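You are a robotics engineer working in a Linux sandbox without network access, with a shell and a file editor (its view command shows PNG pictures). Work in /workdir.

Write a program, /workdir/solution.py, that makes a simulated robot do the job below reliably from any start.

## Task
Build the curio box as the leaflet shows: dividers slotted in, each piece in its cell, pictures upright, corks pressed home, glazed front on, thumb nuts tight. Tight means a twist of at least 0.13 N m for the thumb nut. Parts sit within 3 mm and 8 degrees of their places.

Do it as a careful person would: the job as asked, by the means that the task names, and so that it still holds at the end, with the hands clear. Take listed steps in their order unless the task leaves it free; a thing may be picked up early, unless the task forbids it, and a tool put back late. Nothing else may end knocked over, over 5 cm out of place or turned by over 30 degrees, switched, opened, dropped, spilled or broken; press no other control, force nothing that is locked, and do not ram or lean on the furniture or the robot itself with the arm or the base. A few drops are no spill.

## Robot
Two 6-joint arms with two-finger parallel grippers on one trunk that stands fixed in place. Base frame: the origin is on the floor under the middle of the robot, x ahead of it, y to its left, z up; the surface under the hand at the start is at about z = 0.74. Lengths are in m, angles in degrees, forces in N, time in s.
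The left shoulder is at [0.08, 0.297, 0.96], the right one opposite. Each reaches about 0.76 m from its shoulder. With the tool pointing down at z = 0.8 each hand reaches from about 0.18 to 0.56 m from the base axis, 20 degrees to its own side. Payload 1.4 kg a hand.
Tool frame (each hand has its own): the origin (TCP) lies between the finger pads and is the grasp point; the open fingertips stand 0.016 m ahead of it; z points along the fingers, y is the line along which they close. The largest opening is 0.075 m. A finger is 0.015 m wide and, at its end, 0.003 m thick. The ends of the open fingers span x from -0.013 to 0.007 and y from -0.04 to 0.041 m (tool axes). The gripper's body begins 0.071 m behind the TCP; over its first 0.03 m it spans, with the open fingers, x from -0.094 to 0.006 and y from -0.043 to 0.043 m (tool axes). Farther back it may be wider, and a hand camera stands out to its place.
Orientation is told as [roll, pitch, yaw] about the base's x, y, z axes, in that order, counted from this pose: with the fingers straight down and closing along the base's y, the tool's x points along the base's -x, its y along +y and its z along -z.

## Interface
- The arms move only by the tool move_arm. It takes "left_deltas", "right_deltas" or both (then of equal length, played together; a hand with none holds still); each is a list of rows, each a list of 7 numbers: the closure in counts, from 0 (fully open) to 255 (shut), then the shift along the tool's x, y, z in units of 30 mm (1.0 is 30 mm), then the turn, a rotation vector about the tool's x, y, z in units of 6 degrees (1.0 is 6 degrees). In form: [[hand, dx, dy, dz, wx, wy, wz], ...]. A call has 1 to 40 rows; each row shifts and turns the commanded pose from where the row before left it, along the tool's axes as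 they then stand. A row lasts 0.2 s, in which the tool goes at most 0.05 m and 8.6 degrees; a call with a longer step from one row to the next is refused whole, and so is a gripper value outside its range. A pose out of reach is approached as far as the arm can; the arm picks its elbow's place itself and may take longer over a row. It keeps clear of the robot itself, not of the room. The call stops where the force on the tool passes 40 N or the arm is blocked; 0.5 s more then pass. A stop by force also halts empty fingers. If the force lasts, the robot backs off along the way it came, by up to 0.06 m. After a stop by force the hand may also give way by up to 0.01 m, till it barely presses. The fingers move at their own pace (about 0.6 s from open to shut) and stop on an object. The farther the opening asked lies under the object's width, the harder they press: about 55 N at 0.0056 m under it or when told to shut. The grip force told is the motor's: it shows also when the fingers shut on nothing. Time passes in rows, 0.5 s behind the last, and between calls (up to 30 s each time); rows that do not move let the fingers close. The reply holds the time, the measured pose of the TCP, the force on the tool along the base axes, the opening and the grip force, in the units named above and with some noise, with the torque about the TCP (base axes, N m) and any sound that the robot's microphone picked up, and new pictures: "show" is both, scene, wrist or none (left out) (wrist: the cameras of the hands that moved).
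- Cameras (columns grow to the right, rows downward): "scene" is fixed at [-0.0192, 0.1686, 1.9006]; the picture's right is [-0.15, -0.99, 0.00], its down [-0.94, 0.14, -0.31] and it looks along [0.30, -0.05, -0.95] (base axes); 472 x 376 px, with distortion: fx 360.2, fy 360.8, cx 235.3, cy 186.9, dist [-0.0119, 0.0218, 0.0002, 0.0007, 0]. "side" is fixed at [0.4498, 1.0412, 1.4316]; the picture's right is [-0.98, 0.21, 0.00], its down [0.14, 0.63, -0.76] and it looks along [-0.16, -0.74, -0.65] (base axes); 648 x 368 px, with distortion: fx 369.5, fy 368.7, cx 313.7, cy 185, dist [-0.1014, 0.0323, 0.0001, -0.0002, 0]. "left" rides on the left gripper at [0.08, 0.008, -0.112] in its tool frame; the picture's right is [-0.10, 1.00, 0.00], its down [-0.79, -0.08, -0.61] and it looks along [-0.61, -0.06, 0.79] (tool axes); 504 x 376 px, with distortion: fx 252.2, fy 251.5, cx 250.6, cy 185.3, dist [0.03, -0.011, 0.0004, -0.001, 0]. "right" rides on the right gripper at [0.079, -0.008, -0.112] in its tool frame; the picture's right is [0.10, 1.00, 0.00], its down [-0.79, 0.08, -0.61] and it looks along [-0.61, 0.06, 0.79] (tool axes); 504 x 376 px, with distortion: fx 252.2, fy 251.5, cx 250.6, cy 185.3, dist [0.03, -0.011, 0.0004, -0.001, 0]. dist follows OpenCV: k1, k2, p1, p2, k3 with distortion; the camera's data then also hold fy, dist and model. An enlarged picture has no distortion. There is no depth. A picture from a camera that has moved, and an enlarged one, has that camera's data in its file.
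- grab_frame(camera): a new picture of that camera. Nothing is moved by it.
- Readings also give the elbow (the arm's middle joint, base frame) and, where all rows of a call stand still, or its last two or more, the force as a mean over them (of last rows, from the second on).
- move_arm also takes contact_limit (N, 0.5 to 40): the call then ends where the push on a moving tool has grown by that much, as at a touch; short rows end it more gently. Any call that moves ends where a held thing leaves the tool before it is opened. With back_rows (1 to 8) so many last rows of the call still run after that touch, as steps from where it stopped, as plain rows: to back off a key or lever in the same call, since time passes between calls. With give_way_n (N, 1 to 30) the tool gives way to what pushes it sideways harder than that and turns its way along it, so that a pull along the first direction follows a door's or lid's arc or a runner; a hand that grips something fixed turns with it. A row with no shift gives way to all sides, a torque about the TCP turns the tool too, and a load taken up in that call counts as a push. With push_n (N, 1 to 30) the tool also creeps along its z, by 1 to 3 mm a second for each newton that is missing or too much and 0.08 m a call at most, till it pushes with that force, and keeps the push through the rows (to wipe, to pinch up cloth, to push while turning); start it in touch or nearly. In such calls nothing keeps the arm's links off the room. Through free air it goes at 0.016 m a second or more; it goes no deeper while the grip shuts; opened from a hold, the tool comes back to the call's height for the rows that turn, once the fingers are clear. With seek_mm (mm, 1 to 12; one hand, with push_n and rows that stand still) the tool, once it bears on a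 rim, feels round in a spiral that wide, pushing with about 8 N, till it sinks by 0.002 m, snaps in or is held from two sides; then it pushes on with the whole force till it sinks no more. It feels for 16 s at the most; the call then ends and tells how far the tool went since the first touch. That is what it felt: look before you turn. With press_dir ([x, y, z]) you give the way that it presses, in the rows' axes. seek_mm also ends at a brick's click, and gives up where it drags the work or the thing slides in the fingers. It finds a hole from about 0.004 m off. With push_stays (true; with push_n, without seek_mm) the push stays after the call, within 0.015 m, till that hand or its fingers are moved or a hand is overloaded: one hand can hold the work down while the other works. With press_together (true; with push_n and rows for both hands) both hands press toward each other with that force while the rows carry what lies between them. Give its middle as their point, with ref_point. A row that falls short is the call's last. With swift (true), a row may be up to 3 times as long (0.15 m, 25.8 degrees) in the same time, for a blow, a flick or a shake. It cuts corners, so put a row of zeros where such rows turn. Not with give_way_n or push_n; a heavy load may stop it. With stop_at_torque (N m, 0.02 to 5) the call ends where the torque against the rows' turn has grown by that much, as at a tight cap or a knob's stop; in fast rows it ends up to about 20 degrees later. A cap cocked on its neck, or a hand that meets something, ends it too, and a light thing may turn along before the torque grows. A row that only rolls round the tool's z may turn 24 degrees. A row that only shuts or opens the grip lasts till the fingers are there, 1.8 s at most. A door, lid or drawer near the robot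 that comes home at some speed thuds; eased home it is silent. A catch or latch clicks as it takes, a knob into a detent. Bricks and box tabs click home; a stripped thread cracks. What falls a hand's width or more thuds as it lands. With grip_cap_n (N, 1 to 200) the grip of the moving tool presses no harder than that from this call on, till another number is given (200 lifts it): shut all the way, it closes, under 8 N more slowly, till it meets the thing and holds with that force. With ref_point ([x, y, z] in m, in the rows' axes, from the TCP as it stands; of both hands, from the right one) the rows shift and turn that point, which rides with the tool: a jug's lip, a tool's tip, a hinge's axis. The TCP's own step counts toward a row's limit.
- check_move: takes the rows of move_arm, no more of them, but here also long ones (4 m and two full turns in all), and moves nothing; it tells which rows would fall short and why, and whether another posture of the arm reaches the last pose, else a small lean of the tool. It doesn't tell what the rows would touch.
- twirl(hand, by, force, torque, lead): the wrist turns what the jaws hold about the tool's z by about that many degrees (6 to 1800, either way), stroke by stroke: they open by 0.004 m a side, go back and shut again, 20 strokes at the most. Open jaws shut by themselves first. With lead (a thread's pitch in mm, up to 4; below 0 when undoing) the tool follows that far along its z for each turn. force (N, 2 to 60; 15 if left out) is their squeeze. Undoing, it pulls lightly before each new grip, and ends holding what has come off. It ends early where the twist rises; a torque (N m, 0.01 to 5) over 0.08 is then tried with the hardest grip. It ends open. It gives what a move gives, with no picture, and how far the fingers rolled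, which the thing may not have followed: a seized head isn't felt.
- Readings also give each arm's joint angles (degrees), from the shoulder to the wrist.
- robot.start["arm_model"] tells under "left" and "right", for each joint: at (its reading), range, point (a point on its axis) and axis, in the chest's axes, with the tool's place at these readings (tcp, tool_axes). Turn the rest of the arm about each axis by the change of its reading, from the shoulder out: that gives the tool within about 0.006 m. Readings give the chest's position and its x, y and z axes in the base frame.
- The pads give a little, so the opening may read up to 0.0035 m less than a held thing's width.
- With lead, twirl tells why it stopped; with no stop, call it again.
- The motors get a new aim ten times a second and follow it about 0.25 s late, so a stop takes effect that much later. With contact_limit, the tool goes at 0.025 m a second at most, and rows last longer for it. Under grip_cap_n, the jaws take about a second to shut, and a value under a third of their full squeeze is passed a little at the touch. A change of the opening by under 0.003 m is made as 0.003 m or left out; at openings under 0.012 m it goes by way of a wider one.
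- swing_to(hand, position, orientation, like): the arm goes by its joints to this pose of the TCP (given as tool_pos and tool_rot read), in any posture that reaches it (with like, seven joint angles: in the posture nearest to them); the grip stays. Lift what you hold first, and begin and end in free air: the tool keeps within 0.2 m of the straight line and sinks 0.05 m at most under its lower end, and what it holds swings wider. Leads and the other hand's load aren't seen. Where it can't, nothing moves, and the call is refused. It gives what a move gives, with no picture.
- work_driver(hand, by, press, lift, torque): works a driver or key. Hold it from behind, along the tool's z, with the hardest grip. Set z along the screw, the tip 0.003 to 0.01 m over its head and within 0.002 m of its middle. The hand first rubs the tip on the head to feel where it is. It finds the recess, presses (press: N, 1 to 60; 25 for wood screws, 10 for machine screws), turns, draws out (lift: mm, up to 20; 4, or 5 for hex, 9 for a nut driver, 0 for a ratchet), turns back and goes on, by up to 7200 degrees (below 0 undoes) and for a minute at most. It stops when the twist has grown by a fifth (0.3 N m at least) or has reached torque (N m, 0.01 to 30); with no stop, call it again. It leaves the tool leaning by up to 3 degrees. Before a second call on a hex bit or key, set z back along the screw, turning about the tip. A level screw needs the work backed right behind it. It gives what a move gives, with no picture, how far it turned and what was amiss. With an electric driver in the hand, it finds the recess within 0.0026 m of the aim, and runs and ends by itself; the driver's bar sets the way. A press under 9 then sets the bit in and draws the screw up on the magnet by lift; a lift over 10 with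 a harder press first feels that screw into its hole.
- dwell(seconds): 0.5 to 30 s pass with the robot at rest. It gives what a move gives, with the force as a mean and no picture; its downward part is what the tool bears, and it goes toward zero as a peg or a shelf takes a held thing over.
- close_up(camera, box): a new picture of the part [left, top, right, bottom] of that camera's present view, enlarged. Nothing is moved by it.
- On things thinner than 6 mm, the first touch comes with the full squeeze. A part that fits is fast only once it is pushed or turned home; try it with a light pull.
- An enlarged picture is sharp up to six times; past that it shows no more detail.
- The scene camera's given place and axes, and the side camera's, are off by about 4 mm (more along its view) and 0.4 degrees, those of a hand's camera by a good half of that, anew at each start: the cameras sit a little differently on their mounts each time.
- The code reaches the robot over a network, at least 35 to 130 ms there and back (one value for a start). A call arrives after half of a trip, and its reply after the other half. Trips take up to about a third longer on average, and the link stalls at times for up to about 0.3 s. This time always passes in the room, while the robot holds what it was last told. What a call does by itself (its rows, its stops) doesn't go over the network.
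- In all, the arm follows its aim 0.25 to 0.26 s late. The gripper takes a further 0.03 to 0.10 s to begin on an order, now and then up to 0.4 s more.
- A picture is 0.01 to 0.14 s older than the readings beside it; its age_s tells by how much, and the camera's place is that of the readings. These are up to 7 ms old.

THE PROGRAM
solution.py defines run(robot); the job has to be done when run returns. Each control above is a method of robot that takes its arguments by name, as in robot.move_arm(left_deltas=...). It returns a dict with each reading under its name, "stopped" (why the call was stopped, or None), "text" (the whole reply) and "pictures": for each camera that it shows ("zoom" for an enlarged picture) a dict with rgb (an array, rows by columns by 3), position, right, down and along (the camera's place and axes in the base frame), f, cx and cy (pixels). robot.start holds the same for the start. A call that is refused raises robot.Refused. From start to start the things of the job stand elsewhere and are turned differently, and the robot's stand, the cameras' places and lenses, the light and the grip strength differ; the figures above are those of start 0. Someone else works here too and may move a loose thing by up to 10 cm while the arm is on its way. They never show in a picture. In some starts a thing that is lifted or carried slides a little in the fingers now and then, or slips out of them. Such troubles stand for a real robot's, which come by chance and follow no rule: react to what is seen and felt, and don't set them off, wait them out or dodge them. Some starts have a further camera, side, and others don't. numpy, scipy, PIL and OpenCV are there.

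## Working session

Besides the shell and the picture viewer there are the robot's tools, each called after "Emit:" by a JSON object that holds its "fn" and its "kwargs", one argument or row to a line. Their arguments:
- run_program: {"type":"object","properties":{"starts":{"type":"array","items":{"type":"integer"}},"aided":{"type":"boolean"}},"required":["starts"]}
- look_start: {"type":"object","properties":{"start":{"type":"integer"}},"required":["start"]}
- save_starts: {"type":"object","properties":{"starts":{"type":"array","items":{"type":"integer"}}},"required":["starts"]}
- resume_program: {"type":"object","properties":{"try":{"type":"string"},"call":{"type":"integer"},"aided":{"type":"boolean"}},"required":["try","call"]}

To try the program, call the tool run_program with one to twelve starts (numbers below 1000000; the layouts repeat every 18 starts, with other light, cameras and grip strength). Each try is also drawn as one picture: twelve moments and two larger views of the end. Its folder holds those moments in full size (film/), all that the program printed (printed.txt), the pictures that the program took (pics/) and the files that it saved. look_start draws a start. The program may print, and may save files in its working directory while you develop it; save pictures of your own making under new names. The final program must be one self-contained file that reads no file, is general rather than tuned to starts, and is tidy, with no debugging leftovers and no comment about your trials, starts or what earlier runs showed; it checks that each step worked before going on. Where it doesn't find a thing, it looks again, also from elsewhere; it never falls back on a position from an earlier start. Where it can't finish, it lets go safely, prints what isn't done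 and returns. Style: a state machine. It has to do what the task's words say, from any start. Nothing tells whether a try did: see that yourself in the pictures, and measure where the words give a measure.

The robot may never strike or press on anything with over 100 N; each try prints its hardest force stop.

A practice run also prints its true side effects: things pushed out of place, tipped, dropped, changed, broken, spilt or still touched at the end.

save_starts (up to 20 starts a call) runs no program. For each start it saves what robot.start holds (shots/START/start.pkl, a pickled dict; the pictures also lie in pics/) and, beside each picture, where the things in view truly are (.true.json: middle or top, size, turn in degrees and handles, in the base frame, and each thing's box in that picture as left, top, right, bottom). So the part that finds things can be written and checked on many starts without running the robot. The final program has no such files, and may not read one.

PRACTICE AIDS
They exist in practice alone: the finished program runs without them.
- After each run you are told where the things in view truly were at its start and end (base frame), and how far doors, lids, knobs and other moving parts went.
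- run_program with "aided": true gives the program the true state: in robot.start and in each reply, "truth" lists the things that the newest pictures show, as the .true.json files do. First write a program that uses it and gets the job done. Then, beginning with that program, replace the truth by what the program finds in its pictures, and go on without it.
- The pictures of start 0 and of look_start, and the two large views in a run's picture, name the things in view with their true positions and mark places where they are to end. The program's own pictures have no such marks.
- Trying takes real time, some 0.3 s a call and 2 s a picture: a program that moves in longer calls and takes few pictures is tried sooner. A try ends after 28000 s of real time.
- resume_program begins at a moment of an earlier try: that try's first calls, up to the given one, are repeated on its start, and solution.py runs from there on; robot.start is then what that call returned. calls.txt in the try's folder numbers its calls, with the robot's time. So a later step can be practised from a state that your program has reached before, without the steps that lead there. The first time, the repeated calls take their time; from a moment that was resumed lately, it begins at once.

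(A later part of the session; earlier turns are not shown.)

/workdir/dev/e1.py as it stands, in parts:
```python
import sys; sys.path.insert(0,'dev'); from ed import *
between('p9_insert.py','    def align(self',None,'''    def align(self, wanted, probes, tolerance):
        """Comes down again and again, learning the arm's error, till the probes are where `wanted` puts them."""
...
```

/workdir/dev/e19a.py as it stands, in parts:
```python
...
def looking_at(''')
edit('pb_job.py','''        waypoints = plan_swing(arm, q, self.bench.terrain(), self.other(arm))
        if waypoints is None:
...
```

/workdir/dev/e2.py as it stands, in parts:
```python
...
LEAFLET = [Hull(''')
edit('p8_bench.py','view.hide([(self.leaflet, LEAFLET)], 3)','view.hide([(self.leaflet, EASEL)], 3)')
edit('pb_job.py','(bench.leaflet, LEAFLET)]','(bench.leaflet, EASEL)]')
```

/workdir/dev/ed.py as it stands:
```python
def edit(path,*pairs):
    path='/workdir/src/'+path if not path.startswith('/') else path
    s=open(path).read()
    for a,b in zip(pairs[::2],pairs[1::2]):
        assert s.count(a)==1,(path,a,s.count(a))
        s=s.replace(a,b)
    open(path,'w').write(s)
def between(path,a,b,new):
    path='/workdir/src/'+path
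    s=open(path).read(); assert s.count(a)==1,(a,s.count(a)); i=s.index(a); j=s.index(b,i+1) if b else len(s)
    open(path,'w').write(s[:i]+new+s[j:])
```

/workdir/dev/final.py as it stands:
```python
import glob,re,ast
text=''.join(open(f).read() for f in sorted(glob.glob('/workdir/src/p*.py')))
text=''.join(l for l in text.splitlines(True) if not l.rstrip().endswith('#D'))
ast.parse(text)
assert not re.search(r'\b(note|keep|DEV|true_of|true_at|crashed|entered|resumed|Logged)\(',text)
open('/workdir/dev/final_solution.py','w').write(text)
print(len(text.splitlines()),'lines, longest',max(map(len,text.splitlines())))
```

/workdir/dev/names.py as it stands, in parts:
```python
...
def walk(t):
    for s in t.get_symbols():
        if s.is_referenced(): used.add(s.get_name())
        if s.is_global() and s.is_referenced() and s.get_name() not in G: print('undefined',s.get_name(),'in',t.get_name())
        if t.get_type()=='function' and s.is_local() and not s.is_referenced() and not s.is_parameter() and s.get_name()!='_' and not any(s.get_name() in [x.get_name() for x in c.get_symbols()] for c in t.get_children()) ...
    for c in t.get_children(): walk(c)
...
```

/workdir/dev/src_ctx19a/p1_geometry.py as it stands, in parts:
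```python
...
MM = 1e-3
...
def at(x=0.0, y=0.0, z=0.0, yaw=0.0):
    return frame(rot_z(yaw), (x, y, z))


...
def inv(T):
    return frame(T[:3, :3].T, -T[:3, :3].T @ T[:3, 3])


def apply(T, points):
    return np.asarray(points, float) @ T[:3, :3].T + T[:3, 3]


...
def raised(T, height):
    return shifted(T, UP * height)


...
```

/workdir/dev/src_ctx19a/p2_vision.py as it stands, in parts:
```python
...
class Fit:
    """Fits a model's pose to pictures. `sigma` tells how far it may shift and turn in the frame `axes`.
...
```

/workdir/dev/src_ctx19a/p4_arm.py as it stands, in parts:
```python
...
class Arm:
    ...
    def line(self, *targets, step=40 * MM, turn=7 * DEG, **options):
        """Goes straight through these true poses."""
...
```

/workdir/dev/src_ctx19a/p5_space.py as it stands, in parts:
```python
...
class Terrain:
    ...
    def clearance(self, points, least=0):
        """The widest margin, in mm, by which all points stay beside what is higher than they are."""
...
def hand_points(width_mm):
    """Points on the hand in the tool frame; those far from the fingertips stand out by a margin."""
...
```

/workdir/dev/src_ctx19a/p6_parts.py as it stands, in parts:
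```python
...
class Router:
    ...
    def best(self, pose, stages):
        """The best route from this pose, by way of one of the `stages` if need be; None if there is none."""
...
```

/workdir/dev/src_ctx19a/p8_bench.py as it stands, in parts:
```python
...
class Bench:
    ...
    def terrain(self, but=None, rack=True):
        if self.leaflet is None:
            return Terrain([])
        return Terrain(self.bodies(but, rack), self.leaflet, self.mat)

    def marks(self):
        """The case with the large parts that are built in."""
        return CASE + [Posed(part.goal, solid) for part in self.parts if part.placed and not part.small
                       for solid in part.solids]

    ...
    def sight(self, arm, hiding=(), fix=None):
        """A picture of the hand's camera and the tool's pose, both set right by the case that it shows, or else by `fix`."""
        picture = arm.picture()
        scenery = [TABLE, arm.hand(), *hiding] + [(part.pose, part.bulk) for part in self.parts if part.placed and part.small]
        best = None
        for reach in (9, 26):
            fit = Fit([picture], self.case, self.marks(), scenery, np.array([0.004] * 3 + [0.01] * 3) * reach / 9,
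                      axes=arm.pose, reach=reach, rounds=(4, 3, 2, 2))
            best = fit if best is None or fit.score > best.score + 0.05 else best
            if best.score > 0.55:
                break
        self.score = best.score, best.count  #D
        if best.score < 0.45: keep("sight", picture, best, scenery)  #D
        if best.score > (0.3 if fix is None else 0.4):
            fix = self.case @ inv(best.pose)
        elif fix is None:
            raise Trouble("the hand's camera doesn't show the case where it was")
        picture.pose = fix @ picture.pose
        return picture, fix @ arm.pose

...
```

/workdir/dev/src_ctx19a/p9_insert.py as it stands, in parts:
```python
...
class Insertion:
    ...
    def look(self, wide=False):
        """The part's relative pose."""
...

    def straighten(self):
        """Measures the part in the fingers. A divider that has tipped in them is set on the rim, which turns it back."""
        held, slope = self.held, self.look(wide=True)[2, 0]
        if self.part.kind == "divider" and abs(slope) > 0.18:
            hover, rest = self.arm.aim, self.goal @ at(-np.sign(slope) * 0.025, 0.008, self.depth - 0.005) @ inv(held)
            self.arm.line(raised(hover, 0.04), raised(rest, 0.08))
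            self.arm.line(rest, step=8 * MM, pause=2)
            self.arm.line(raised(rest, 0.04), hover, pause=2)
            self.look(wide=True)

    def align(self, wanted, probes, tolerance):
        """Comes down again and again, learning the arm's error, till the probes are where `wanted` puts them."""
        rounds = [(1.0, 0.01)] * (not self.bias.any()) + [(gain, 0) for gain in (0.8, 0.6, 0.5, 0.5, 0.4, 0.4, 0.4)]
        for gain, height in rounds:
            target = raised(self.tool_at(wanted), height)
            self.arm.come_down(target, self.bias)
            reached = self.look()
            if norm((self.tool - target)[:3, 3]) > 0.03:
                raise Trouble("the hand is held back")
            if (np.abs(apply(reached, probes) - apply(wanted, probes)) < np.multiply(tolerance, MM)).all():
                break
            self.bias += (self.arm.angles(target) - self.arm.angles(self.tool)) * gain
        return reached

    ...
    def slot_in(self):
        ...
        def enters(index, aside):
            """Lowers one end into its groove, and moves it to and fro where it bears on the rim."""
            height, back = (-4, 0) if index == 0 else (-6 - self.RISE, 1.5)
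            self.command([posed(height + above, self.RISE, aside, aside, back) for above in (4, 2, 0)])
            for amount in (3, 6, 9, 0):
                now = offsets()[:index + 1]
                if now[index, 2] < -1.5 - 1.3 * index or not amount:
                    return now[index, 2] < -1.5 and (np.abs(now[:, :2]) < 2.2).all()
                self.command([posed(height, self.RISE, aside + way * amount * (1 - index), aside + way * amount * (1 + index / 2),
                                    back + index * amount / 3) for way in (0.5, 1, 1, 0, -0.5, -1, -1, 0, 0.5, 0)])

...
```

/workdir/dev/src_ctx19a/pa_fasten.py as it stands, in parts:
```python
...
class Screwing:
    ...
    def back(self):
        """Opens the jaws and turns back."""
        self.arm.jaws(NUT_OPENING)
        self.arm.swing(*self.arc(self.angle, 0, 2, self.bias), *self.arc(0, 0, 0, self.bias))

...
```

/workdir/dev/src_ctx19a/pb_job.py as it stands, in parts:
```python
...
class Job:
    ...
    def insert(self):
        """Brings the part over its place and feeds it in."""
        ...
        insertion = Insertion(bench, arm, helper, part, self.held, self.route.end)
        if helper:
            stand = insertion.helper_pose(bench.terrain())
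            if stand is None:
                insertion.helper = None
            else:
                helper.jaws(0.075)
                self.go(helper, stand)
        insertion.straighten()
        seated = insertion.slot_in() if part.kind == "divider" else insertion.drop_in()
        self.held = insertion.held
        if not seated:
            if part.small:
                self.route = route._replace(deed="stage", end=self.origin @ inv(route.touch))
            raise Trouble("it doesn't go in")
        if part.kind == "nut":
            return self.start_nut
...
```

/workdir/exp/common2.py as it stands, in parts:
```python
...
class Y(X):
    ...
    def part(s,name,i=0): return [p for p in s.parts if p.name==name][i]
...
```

```bash
cd /workdir; cat > dev/e19b.py <<'E'
import sys; sys.path.insert(0,'dev'); from ed import *
between('p9_insert.py','    def straighten(self','    def align(self','''    def straighten(self, grip):
        """Measures the part in the fingers. A divider that has tipped out of this grip is set on the rim, which turns it back."""
        self.look(wide=True)
        for _ in range(3 * (self.part.kind == "divider")):
            slope, hand = (grip @ self.held)[2, 0], apply(self.goal @ inv(self.held), hand_points(10))
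            if abs(slope) < (0.18 if self.bench.terrain().clearance(hand) else 0.07):
                break
            rest = self.goal @ at(-np.sign(slope) * (0.017 + 0.11 * slope**2), 0.008, self.depth - 0.005) @ grip
            self.arm.line(raised(self.arm.aim, 0.04), raised(rest, 0.08))
            self.arm.line(rest, step=8 * MM, pause=2)
            self.arm.line(raised(rest, 0.045), step=15 * MM, pause=2)
            self.look(wide=True)

''')
edit('p9_insert.py','(np.abs(now[:, :2]) < 2.2).all()','(np.abs(now[:, :2]) < [2.2 + 1.6 * index, 2.2]).all()')
edit('pb_job.py','insertion.straighten()','insertion.straighten(route.grip)')
edit('p8_bench.py','''        for reach in (9, 26):
            fit = Fit([picture], self.case, self.marks(),''','''        for start, reach in ((self.case if fix is None else inv(fix) @ self.case, 9), (self.case, 26)):
            fit = Fit([picture], start, self.marks(),''','''            if best.score > 0.55:
                break
        self.score''','''            if best.score > 0.68:
                break
        self.score''')
E
python3 dev/e19b.py; bash dev/build.sh; grep -n -B2 -A12 'until' dev/hooks.py | head -50; ls runs/061_start2050/ck | head -12
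echo '{"max": 120, "resume": "/workdir/runs/061_start2050/ck/0088_insert.pkl", "only": 1}' > /tmp/c.json; grep -n '"only"' dev/hooks.py
```

```text
102-    note(f"== {state.__name__} {job.part.name} call {DEV['n']} t {DEV['t']:.0f} cpu {time.process_time():.0f} mem {resource.getrusage(resource.RUSAGE_SELF).ru_maxrss // 1024}")
103-    os.makedirs('ck', exist_ok=True); pickle.dump(snapshot(job), open(f"ck/{DEV['n']:04d}_{state.__name__}.pkl", 'wb'))
104:    if DEV['t'] > CONFIG.get('until', 1e9) and state != job.finish: raise SystemExit
105-def crashed(job):
106-    note('CRASH', traceback.format_exc()); print('CRASH', traceback.format_exc()[-300:]); DEV['crashes'] = DEV.get('crashes', 0) + 1
107-    return job.recover if DEV['crashes'] < 2 else None
0000_survey.pkl
0018_calibrate.pkl
0051_search.pkl
0055_choose.pkl
0056_approach.pkl
0060_shift.pkl
0078_choose.pkl
0079_approach.pkl
0082_grip.pkl
0088_insert.pkl
0209_recover.pkl
0214_insert.pkl
```

```bash
cd /workdir; echo '{"max": 120, "resume": "/workdir/runs/061_start2050/ck/0088_insert.pkl", "until": 175}' > dev/config.json
```

```text
(no output)
```

Emit:
{"fn": "resume_program", "kwargs": {
  "try": "061_start2050",
  "call": 88,
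  "aided": true
}}

```text
start 2050: the program ran to its end; ended at 390 s after 153 calls; force stops 0; side effects: curio long is still touched; picture: runs/062_start2050/film.png
truly, at the start (base frame, m): black curio case middle [0.485, 0.021, 0.769], turned -84.0 degrees; long divider middle [0.642, -0.321, 0.762], turned -89.0 degrees; short divider middle [0.607, -0.242, 0.762], turned -89.0 degrees; short divider middle [0.609, -0.402, 0.762], turned -89.0 degrees; short divider middle [0.574, -0.322, 0.762], turned -89.0 degrees; red pigment jar middle [0.501, -0.167, 0.751], turned -129.0 degrees; blue pigment jar middle [0.753, -0.404, 0.751], turned 83.0 degrees; green pigment jar middle [0.437, -0.294, 0.751], turned -27.0 degrees; red cotton reel middle [0.418, -0.225, 0.755], turned -122.0 degrees; black cotton reel middle [0.389, -0.337, 0.755], turned -178.0 degrees; fish picture block middle [0.365, -0.052, 0.753], turned 10.0 degrees; bee picture block middle [0.751, -0.232, 0.753], turned -161.0 degrees; watch picture block middle [0.414, -0.399, 0.753], turned -118.0 degrees; glazed front middle [0.44, 0.349, 0.753], turned -86.0 degrees; cork stopper middle [0.362, 0.105, 0.748], turned 36.0 degrees; cork stopper middle [0.37, -0.108, 0.748], turned 19.0 degrees
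truly, at the end (base frame, m): black curio case middle [0.485, 0.063, 0.769], turned -87.0 degrees; long divider middle [0.482, 0.063, 0.803], turned 95.0 degrees; short divider middle [0.559, -0.257, 0.762], turned -67.0 degrees; short divider middle [0.622, -0.404, 0.762], turned -67.0 degrees; short divider middle [0.559, -0.344, 0.762], turned -67.0 degrees; red pigment jar middle [0.48, -0.179, 0.751], turned -125.0 degrees; blue pigment jar middle [0.753, -0.404, 0.751], turned 83.0 degrees; green pigment jar middle [0.437, -0.294, 0.751], turned -27.0 degrees; red cotton reel middle [0.418, -0.225, 0.755], turned -122.0 degrees; black cotton reel middle [0.389, -0.337, 0.755], turned -178.0 degrees; fish picture block middle [0.365, -0.052, 0.753], turned 10.0 degrees; bee picture block middle [0.751, -0.232, 0.753], turned -161.0 degrees; watch picture block middle [0.414, -0.399, 0.753], turned -118.0 degrees; glazed front middle [0.44, 0.349, 0.753], turned -86.0 degrees; cork stopper middle [0.362, 0.105, 0.748], turned 36.0 degrees; cork stopper middle [0.37, -0.108, 0.748], turned 19.0 degrees
long divider: it doesn't go in
```

```bash
cd /workdir; grep -v -e kept -e "head pan" runs/062_start2050/log.txt | cut -c1-150 | awk '/^  large/{l=$0; next} {print $0 (l? "  //" substr(l,8,60):""); l=""}' | head -60
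```

```text
== insert long divider call 88 t 149 cpu 0 mem 104
  over [-0.5 0.8 1.0 | -0.2 -0.1 -0.1] (0.85 436)
helper 47 0.89
  look [-18.9 -3.3 64.8 | -0.9 30.6 -0.4] (0.69 633) [0.4 -1.2 3.4]  // 0.93 375 [3.3 0.2 9.9 | -0.1 31.2 0.0]
  look [16.8 4.6 45.6 | 0.6 32.7 -1.0] (0.53 488) [-0.2 -1.2 -0.4]  // 0.36 322 [1.3 -1.0 4.8 | -0.8 -12.4 -0.2]
  look [19.2 7.7 45.4 | 0.7 32.5 -0.5] (0.54 485) [-0.4 0.3 -1.0]  // 0.39 288 [-8.3 -1.0 -1.2 | -0.2 11.4 -0.2]
  look [22.5 9.0 47.7 | 0.8 31.6 -0.1] (0.55 481) [-0.1 0.0 -1.0]  // 0.43 306 [-2.8 -0.5 -5.9 | 0.2 11.7 -0.1]
  look [-5.0 -3.0 66.5 | -0.5 -1.4 -0.3] (0.80 501) [-1.8 -1.9 5.0]  // 0.37 418 [-1.4 0.5 -3.8 | 0.0 1.7 0.0]
  look [-0.5 -2.1 64.5 | -1.3 -3.2 0.9] (0.84 501) [-0.5 -3.0 8.8]  // 0.38 393 [-4.7 -0.6 0.1 | -0.2 2.8 -0.1]
  look [3.5 -12.5 60.0 | -4.3 -2.7 0.7] (0.84 490) [-4.6 -1.9 10.3]  // 0.33 394 [-4.2 -0.3 -1.1 | 0.3 2.6 -0.1]
  look [5.5 -10.7 54.7 | -5.0 -2.3 0.8] (0.85 486) [-1.4 -1.4 7.9]  // 0.28 328 [0.4 -0.2 1.4 | -0.1 -3.9 -0.1]
  look [17.2 -2.4 60.4 | -1.7 -9.1 2.0] (0.86 476) [1.3 -1.3 9.0]  // 0.68 244 [-8.8 0.0 6.8 | -1.4 -7.4 0.1]
  look [-0.2 3.7 39.7 | 0.5 -0.6 -0.9] (0.86 478) [-4.3 -0.1 10.7]  // 0.70 283 [4.0 1.5 -0.4 | 1.6 1.4 0.1]
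  look [0.3 5.7 40.0 | 1.9 -1.7 1.0] (0.87 436) [-2.6 -0.9 8.5]  // 0.62 278 [1.5 -1.9 -0.0 | -1.0 -0.5 -0.2]
  look [-7.1 5.2 38.7 | 1.7 -1.2 0.7] (0.87 434) [-0.8 -0.3 8.8]  // 0.69 264 [2.0 -0.2 -6.2 | -0.9 -0.0 0.0]
  look [-4.9 1.4 37.2 | 1.6 -1.5 -0.5] (0.87 438) [-2.0 -2.6 10.7]  // 0.54 293 [2.1 0.7 -1.4 | 2.6 4.0 -0.2]
  look [-7.4 1.7 31.4 | 0.7 3.1 -2.4] (0.86 423) [-0.8 -0.4 8.0]  // 0.64 292 [2.4 0.7 -0.0 | 2.1 4.0 -0.0]
  look [-4.5 -0.5 35.1 | 0.7 1.1 -1.2] (0.86 419) [-1.5 -0.9 8.1]  // 0.60 280 [-0.8 -0.0 -0.0 | 0.1 0.8 0.0]
  look [-0.9 4.0 38.1 | 0.7 -0.3 0.4] (0.88 422) [-0.1 -1.9 6.9]  // 0.70 265 [-1.1 1.1 1.2 | -0.8 0.3 0.2]
  look [-2.8 2.8 39.5 | 1.0 -1.6 1.3] (0.87 431) [0.9 -3.0 7.8]  // 0.67 259 [0.8 -1.4 -3.3 | -1.3 -0.4 -0.3]
  look [4.6 0.6 37.9 | 0.7 -0.3 -1.6] (0.87 434) [-3.3 -1.1 6.7]  // 0.60 272 [-1.7 0.0 8.0 | 1.1 0.8 -0.0]
  look [-2.6 8.4 39.3 | 1.6 -1.6 1.7] (0.86 408) [-0.4 0.0 5.8]  // 0.71 262 [1.6 0.2 -5.6 | -1.4 -0.5 0.1]
  look [2.1 2.8 38.5 | 0.5 -0.9 -1.1] (0.86 427) [-0.9 -2.0 5.6]  // 0.57 273 [-0.7 -0.7 3.2 | 1.2 0.4 -0.1]
  look [4.0 2.1 39.2 | 0.2 -1.9 0.6] (0.88 430) [-3.0 -0.3 6.3]  // 0.49 270 [0.1 -0.2 1.7 | 0.2 0.2 -0.1]
  look [4.8 1.4 39.7 | -0.4 -2.4 1.0] (0.88 433) [-5.4 0.1 6.8]  // 0.55 255 [1.9 1.5 -7.4 | 0.9 2.0 0.0]
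  look [-11.3 4.5 34.6 | 1.0 1.0 -0.7] (0.85 406) [-5.5 -2.6 8.0]  // 0.59 252 [3.1 0.9 -11.0 | 1.2 1.9 0.0]
  look [-2.8 0.8 38.4 | 0.9 -1.4 0.9] (0.86 427) [-1.3 -0.8 3.7]  // 0.62 253 [0.1 -0.8 -3.2 | -1.5 -0.5 -0.0]
  look [2.7 1.6 38.5 | 0.5 -1.0 0.0] (0.85 423) [-1.0 -1.1 3.3]  // 0.65 254 [-1.4 0.4 3.8 | -0.4 -0.0 0.1]
  look [-8.6 -0.2 37.7 | 0.4 -0.7 -0.7] (0.87 431) [-2.4 -1.3 3.3]  // 0.65 255 [1.7 -0.4 -7.3 | 0.2 0.1 -0.1]
  look [3.5 -0.1 38.6 | 0.0 -0.7 -1.4] (0.85 424) [-1.0 0.1 1.9]  // 0.56 249 [-0.7 0.6 3.7 | 1.2 0.6 0.1]
  look [-13.7 0.9 39.5 | 0.6 -1.1 -0.6] (0.86 428) [-1.7 0.2 1.0]  // 0.60 237 [1.5 0.3 -11.8 | 0.4 0.2 0.0]
  look [-7.5 0.5 38.7 | 0.5 -1.5 1.3] (0.86 415) [-1.1 -0.4 2.2]  // 0.61 218 [2.2 -0.8 -7.8 | -1.1 -0.5 -0.1]
  look [-11.7 -3.8 39.8 | -0.8 -1.8 -0.1] (0.83 446) [-0.3 -1.1 3.3]  // 0.76 191 [1.4 0.0 -12.0 | 0.2 -0.0 0.0]
  look [1.5 -1.1 37.7 | -0.0 -1.7 0.0] (0.77 411) [-0.3 -0.7 3.9]  // 0.44 387 [-0.0 0.3 2.5 | 0.5 0.4 0.0]
  look [0.6 -1.8 37.4 | 0.0 -1.7 -0.2] (0.75 414) [-3.3 -2.8 5.8]  // 0.40 377 [0.3 -0.6 1.7 | 0.2 0.2 -0.1]
  look [0.2 -1.6 37.8 | 0.2 -2.0 0.2] (0.76 415) [-4.7 -0.8 4.9]  // 0.45 360 [1.2 -0.2 -1.5 | -0.8 -0.6 -0.1]
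  look [0.1 -2.1 38.2 | -0.3 -2.1 0.5] (0.76 423) [-1.4 -1.8 6.4]  // 0.40 362 [0.8 -0.4 -1.3 | -0.6 -0.3 -0.1]
  look [-1.1 -3.6 38.5 | -0.9 -2.1 0.8] (0.77 428) [-0.8 0.1 5.1]  // 0.44 374 [0.3 -0.0 4.6 | -0.9 -0.4 -0.1]
TROUBLE long divider it doesn't go in
== recover long divider call 241 t 390 cpu 131 mem 142
```

```bash
cd /workdir; cat > dev/e19c.py <<'E'
import sys; sys.path.insert(0,'dev'); from ed import *
edit('p9_insert.py','''        self.look(wide=True)
        for _ in range(3 * (self.part.kind == "divider")):''','''        def over_rim(tool):
            return raised(tool, self.goal[2, 3] + self.depth + 0.025 - apply(tool @ self.held, self.part.points)[:, 2].min())

        self.look(wide=True)
        for _ in range(2 * (self.part.kind == "divider")):''',
'self.arm.line(raised(self.arm.aim, 0.04), raised(rest, 0.08))','self.arm.line(over_rim(self.arm.aim), over_rim(rest), step=20 * MM, pause=1)')
E
python3 dev/e19c.py; bash dev/build.sh
```

```text
(no output)
```

Emit:
{"fn": "resume_program", "kwargs": {
  "try": "061_start2050",
  "call": 88,
  "aided": true
}}

```text
start 2050: the program ran to its end; ended at 221 s after 75 calls; force stops 0; side effects: none; picture: runs/063_start2050/film.png
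truly, at the start (base frame, m): black curio case middle [0.485, 0.021, 0.769], turned -84.0 degrees; long divider middle [0.642, -0.321, 0.762], turned -89.0 degrees; short divider middle [0.607, -0.242, 0.762], turned -89.0 degrees; short divider middle [0.609, -0.402, 0.762], turned -89.0 degrees; short divider middle [0.574, -0.322, 0.762], turned -89.0 degrees; red pigment jar middle [0.501, -0.167, 0.751], turned -129.0 degrees; blue pigment jar middle [0.753, -0.404, 0.751], turned 83.0 degrees; green pigment jar middle [0.437, -0.294, 0.751], turned -27.0 degrees; red cotton reel middle [0.418, -0.225, 0.755], turned -122.0 degrees; black cotton reel middle [0.389, -0.337, 0.755], turned -178.0 degrees; fish picture block middle [0.365, -0.052, 0.753], turned 10.0 degrees; bee picture block middle [0.751, -0.232, 0.753], turned -161.0 degrees; watch picture block middle [0.414, -0.399, 0.753], turned -118.0 degrees; glazed front middle [0.44, 0.349, 0.753], turned -86.0 degrees; cork stopper middle [0.362, 0.105, 0.748], turned 36.0 degrees; cork stopper middle [0.37, -0.108, 0.748], turned 19.0 degrees
truly, at the end (base frame, m): black curio case middle [0.485, 0.021, 0.769], turned -84.0 degrees; long divider middle [0.485, 0.022, 0.764], turned 95.0 degrees; short divider middle [0.559, -0.257, 0.762], turned -67.0 degrees; short divider middle [0.622, -0.404, 0.762], turned -67.0 degrees; short divider middle [0.559, -0.344, 0.762], turned -67.0 degrees; red pigment jar middle [0.501, -0.167, 0.751], turned -129.0 degrees; blue pigment jar middle [0.753, -0.404, 0.751], turned 83.0 degrees; green pigment jar middle [0.437, -0.294, 0.751], turned -27.0 degrees; red cotton reel middle [0.418, -0.225, 0.755], turned -122.0 degrees; black cotton reel middle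 [0.389, -0.337, 0.755], turned -178.0 degrees; fish picture block middle [0.365, -0.052, 0.753], turned 10.0 degrees; bee picture block middle [0.751, -0.232, 0.753], turned -161.0 degrees; watch picture block middle [0.414, -0.399, 0.753], turned -118.0 degrees; glazed front middle [0.44, 0.349, 0.753], turned -86.0 degrees; cork stopper middle [0.362, 0.105, 0.748], turned 36.0 degrees; cork stopper middle [0.37, -0.108, 0.748], turned 19.0 degrees
```

```bash
cd /workdir; grep -v -e kept -e "head pan" runs/063_start2050/log.txt | cut -c1-150 | awk '/^  large/{l=$0; next} {print $0 (l? "  //" substr(l,8,60):""); l=""}' | head -50
```

```text
== insert long divider call 88 t 149 cpu 0 mem 105
  over [-0.6 0.7 1.0 | -0.2 -0.1 -0.1] (0.85 436)
helper 47 0.89
  look [-18.9 -3.3 64.8 | -0.8 30.6 -0.4] (0.69 631) [0.0 -0.6 2.1]  // 0.92 375 [3.3 0.2 9.9 | -0.1 31.2 0.0]
  look [45.0 10.6 62.5 | 0.8 9.6 -0.0] (0.65 501) [-1.4 -0.1 -1.8]  // 0.90 335 [1.3 -0.1 -2.2 | 0.1 -21.7 0.1]
  look [22.7 12.2 63.8 | 1.0 5.1 0.0] (0.81 494) [0.7 0.7 -1.5]  // 0.90 364 [0.3 0.1 -0.5 | 0.0 -4.5 -0.1]
  look [-2.6 -2.2 57.0 | -0.2 -1.2 -0.3] (0.78 506) [0.0 0.5 0.5]  // 0.88 370 [0.1 0.1 -0.0 | -0.1 -0.0 -0.0]
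  look [-0.7 0.6 42.3 | 0.0 -1.4 0.0] (0.80 485) [-0.2 -1.0 0.1]  // 0.91 367 [-0.1 0.1 0.1 | -0.0 -0.1 -0.0]
  look [-0.8 -1.2 43.4 | -0.1 -1.5 -0.0] (0.80 484) [-4.5 -1.0 0.0]  // 0.90 367 [0.1 0.0 -0.0 | 0.0 -0.0 -0.0]
  look [1.2 0.1 43.6 | -0.1 -1.5 0.0] (0.81 474) [0.0 0.3 0.1]  // 0.89 368 [-0.1 -0.1 0.1 | 0.0 0.0 0.0]
  look [-0.3 0.6 44.4 | -0.1 -1.4 0.0] (0.83 477) [-0.8 -0.1 -0.1]  // 0.90 368 [0.0 0.0 -0.0 | -0.0 0.0 -0.0]
  look [0.0 0.4 41.6 | 0.5 -1.1 -0.0] (0.84 467) [-0.5 -0.9 -0.1]  // 0.90 368 [-0.2 -0.1 0.1 | 0.0 -0.0 0.1]
  look [0.1 -0.2 44.2 | -0.2 -1.5 0.1] (0.82 475) [-0.6 -0.4 -0.1]  // 0.90 367 [0.2 0.1 -0.1 | -0.0 -0.0 -0.1]
  look [0.3 0.2 34.2 | -0.1 -1.5 -0.0] (0.82 426) [-4.1 -0.3 0.3]  // 0.92 366 [-0.1 -0.1 0.0 | 0.1 0.0 0.0]
  look [0.2 0.4 26.9 | -0.0 -1.4 0.1] (0.78 418) [-3.0 0.4 0.4]  // 0.92 353 [-0.0 -0.1 -0.1 | -0.0 -0.0 0.0]
  look [-0.1 0.2 15.4 | 0.1 -0.1 -0.1] (0.78 361) [-0.2 -0.2 1.0]  // 0.92 332 [-0.0 -0.1 -0.1 | -0.1 0.0 0.1]
  look [0.2 0.5 3.5 | 0.3 -0.1 0.0] (0.76 343) [0.8 0.3 0.9]  // 0.94 298 [-0.3 0.0 0.2 | -0.2 -0.0 0.0]
  look [0.1 0.3 0.2 | -0.0 -0.1 -0.1] (0.77 353) [-1.3 -1.8 4.7]  // 0.94 218 [0.2 -0.1 -0.2 | 0.2 0.2 -0.1]
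  look [0.2 0.2 0.2 | 0.2 -0.1 -0.1] (0.78 354) [-0.1 -3.8 6.0]  // 0.90 217 [0.2 -0.0 -0.1 | -0.2 0.1 -0.0]
== check long divider call 163 t 220 cpu 14 mem 135
```

```bash
cd /workdir; echo '{"max": 120}' > dev/config.json; rm -rf dev/src_ctx19b; cp -r src dev/src_ctx19b; python3 dev/final.py; cp dev/final_solution.py solution.py; wc -l solution.py; grep -n -E '#D|note\(|keep\(|DEV|CONFIG|truth|true_|open\(|pickle|Logged|resumed|entered\(|crashed' solution.py; grep -n '#' solution.py | grep -v -- '-----' ; python3 -c "
import ast,sys,builtins
src=open('solution.py').read(); t=ast.parse(src)
import importlib.util; s=importlib.util.spec_from_file_location('s','solution.py'); m=importlib.util.module_from_spec(s); s.loader.exec_module(m)
stored={n.id for n in ast.walk(t) if isinstance(n,ast.Name) and isinstance(n.ctx,ast.Store)}|{a.arg for n in ast.walk(t) if isinstance(n,ast.arguments) for a in n.args+n.kwonlyargs+[x for x in (n.vararg,n.kwarg) if x]}|{n.name for n in ast.walk(t) if isinstance(n,(ast.FunctionDef,ast.ClassDef,ast.ExceptHandler))}
print('undefined',{n.id for n in ast.walk(t) if isinstance(n,ast.Name)}-stored-set(dir(m))-set(dir(builtins)))
print(max(len(l) for l in src.splitlines()))
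"; sed -n 1,45p solution.py; grep -n "def straighten" -A22 solution.py
```

```text
2579 lines, longest 147
2579 solution.py
773:        """How far the nearest joint is from its limit, as read or in truth. The elbow counts less, as it nears its end fast."""
32:# Poses (4 x 4 matrices)
132:# Arm kinematics. Joints: azimuth, shoulder, elbow, wrist pitch, wrist yaw, roll.
195:# Solids, pictures and the fitting of models to edges
521:# Models, in millimetres, each with its origin under its middle
634:# Calibration and arm motion
893:# Free space
1032:# The parts, and ways to grip and move them
1294:# Finding things on the mat
1491:# What is known of the bench
1813:# Feeding a held part into its place
2017:# Pressing a cork and screwing a nut
2105:# The job
2239:        except Trouble:  # a finger that still touches the part as the hand sets off stops the move
2263:    # The states
undefined set()
147
"""Builds the curio box: dividers, jars, corks, reels, picture blocks, glazed front, thumb nuts.

The hand cameras are fitted to a model of the case, which gives the arms' true poses. Each part is
found, gripped, measured in the fingers, brought over its place, felt in and checked. The job runs
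as a state machine (class Job). Lengths are in metres and angles in radians unless named otherwise.
"""
import contextlib
import functools
import itertools
from typing import NamedTuple

import cv2
import numpy as np
from scipy.linalg import block_diag
from scipy.optimize import linear_sum_assignment
from scipy.spatial import ConvexHull, cKDTree
from scipy.spatial.transform import Rotation

cv2.setNumThreads(1)

MM = 1e-3
DEG = np.pi / 180
TABLE_Z = 0.74
UP = np.array([0.0, 0.0, 1.0])


class Trouble(Exception):
    """A step can't go on as planned."""


# ---------------------------------------------------------------------------------------------
# Poses (4 x 4 matrices)

def rot(vector):
    return cv2.Rodrigues(np.asarray(vector, float))[0]


def rotvec(R):
    return Rotation.from_matrix(R).as_rotvec()


def rot_x(a):
    return np.array([[1, 0, 0], [0, np.cos(a), -np.sin(a)], [0, np.sin(a), np.cos(a)]])


1902:    def straighten(self, grip):
1903-        """Measures the part in the fingers. A divider that has tipped out of this grip is set on the rim, which turns it back."""
1904-        def over_rim(tool):
1905-            return raised(tool, self.goal[2, 3] + self.depth + 0.025 - apply(tool @ self.held, self.part.points)[:, 2].min())
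1906-
1907-        self.look(wide=True)
1908-        for _ in range(2 * (self.part.kind == "divider")):
1909-            slope, hand = (grip @ self.held)[2, 0], apply(self.goal @ inv(self.held), hand_points(10))
1910-            if abs(slope) < (0.18 if self.bench.terrain().clearance(hand) else 0.07):
1911-                break
1912-            rest = self.goal @ at(-np.sign(slope) * (0.017 + 0.11 * slope**2), 0.008, self.depth - 0.005) @ grip
1913-            self.arm.line(over_rim(self.arm.aim), over_rim(rest), step=20 * MM, pause=1)
1914-            self.arm.line(rest, step=8 * MM, pause=2)
1915-            self.arm.line(raised(rest, 0.045), step=15 * MM, pause=2)
1916-            self.look(wide=True)
1917-
1918-    def align(self, wanted, probes, tolerance):
1919-        """Comes down again and again, learning the arm's error, till the probes are where `wanted` puts them."""
1920-        rounds = [(1.0, 0.01)] * (not self.bias.any()) + [(gain, 0) for gain in (0.8, 0.6, 0.5, 0.5, 0.4, 0.4, 0.4)]
1921-        for gain, height in rounds:
1922-            target = raised(self.tool_at(wanted), height)
1923-            self.arm.come_down(target, self.bias)
1924-            reached = self.look()
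```

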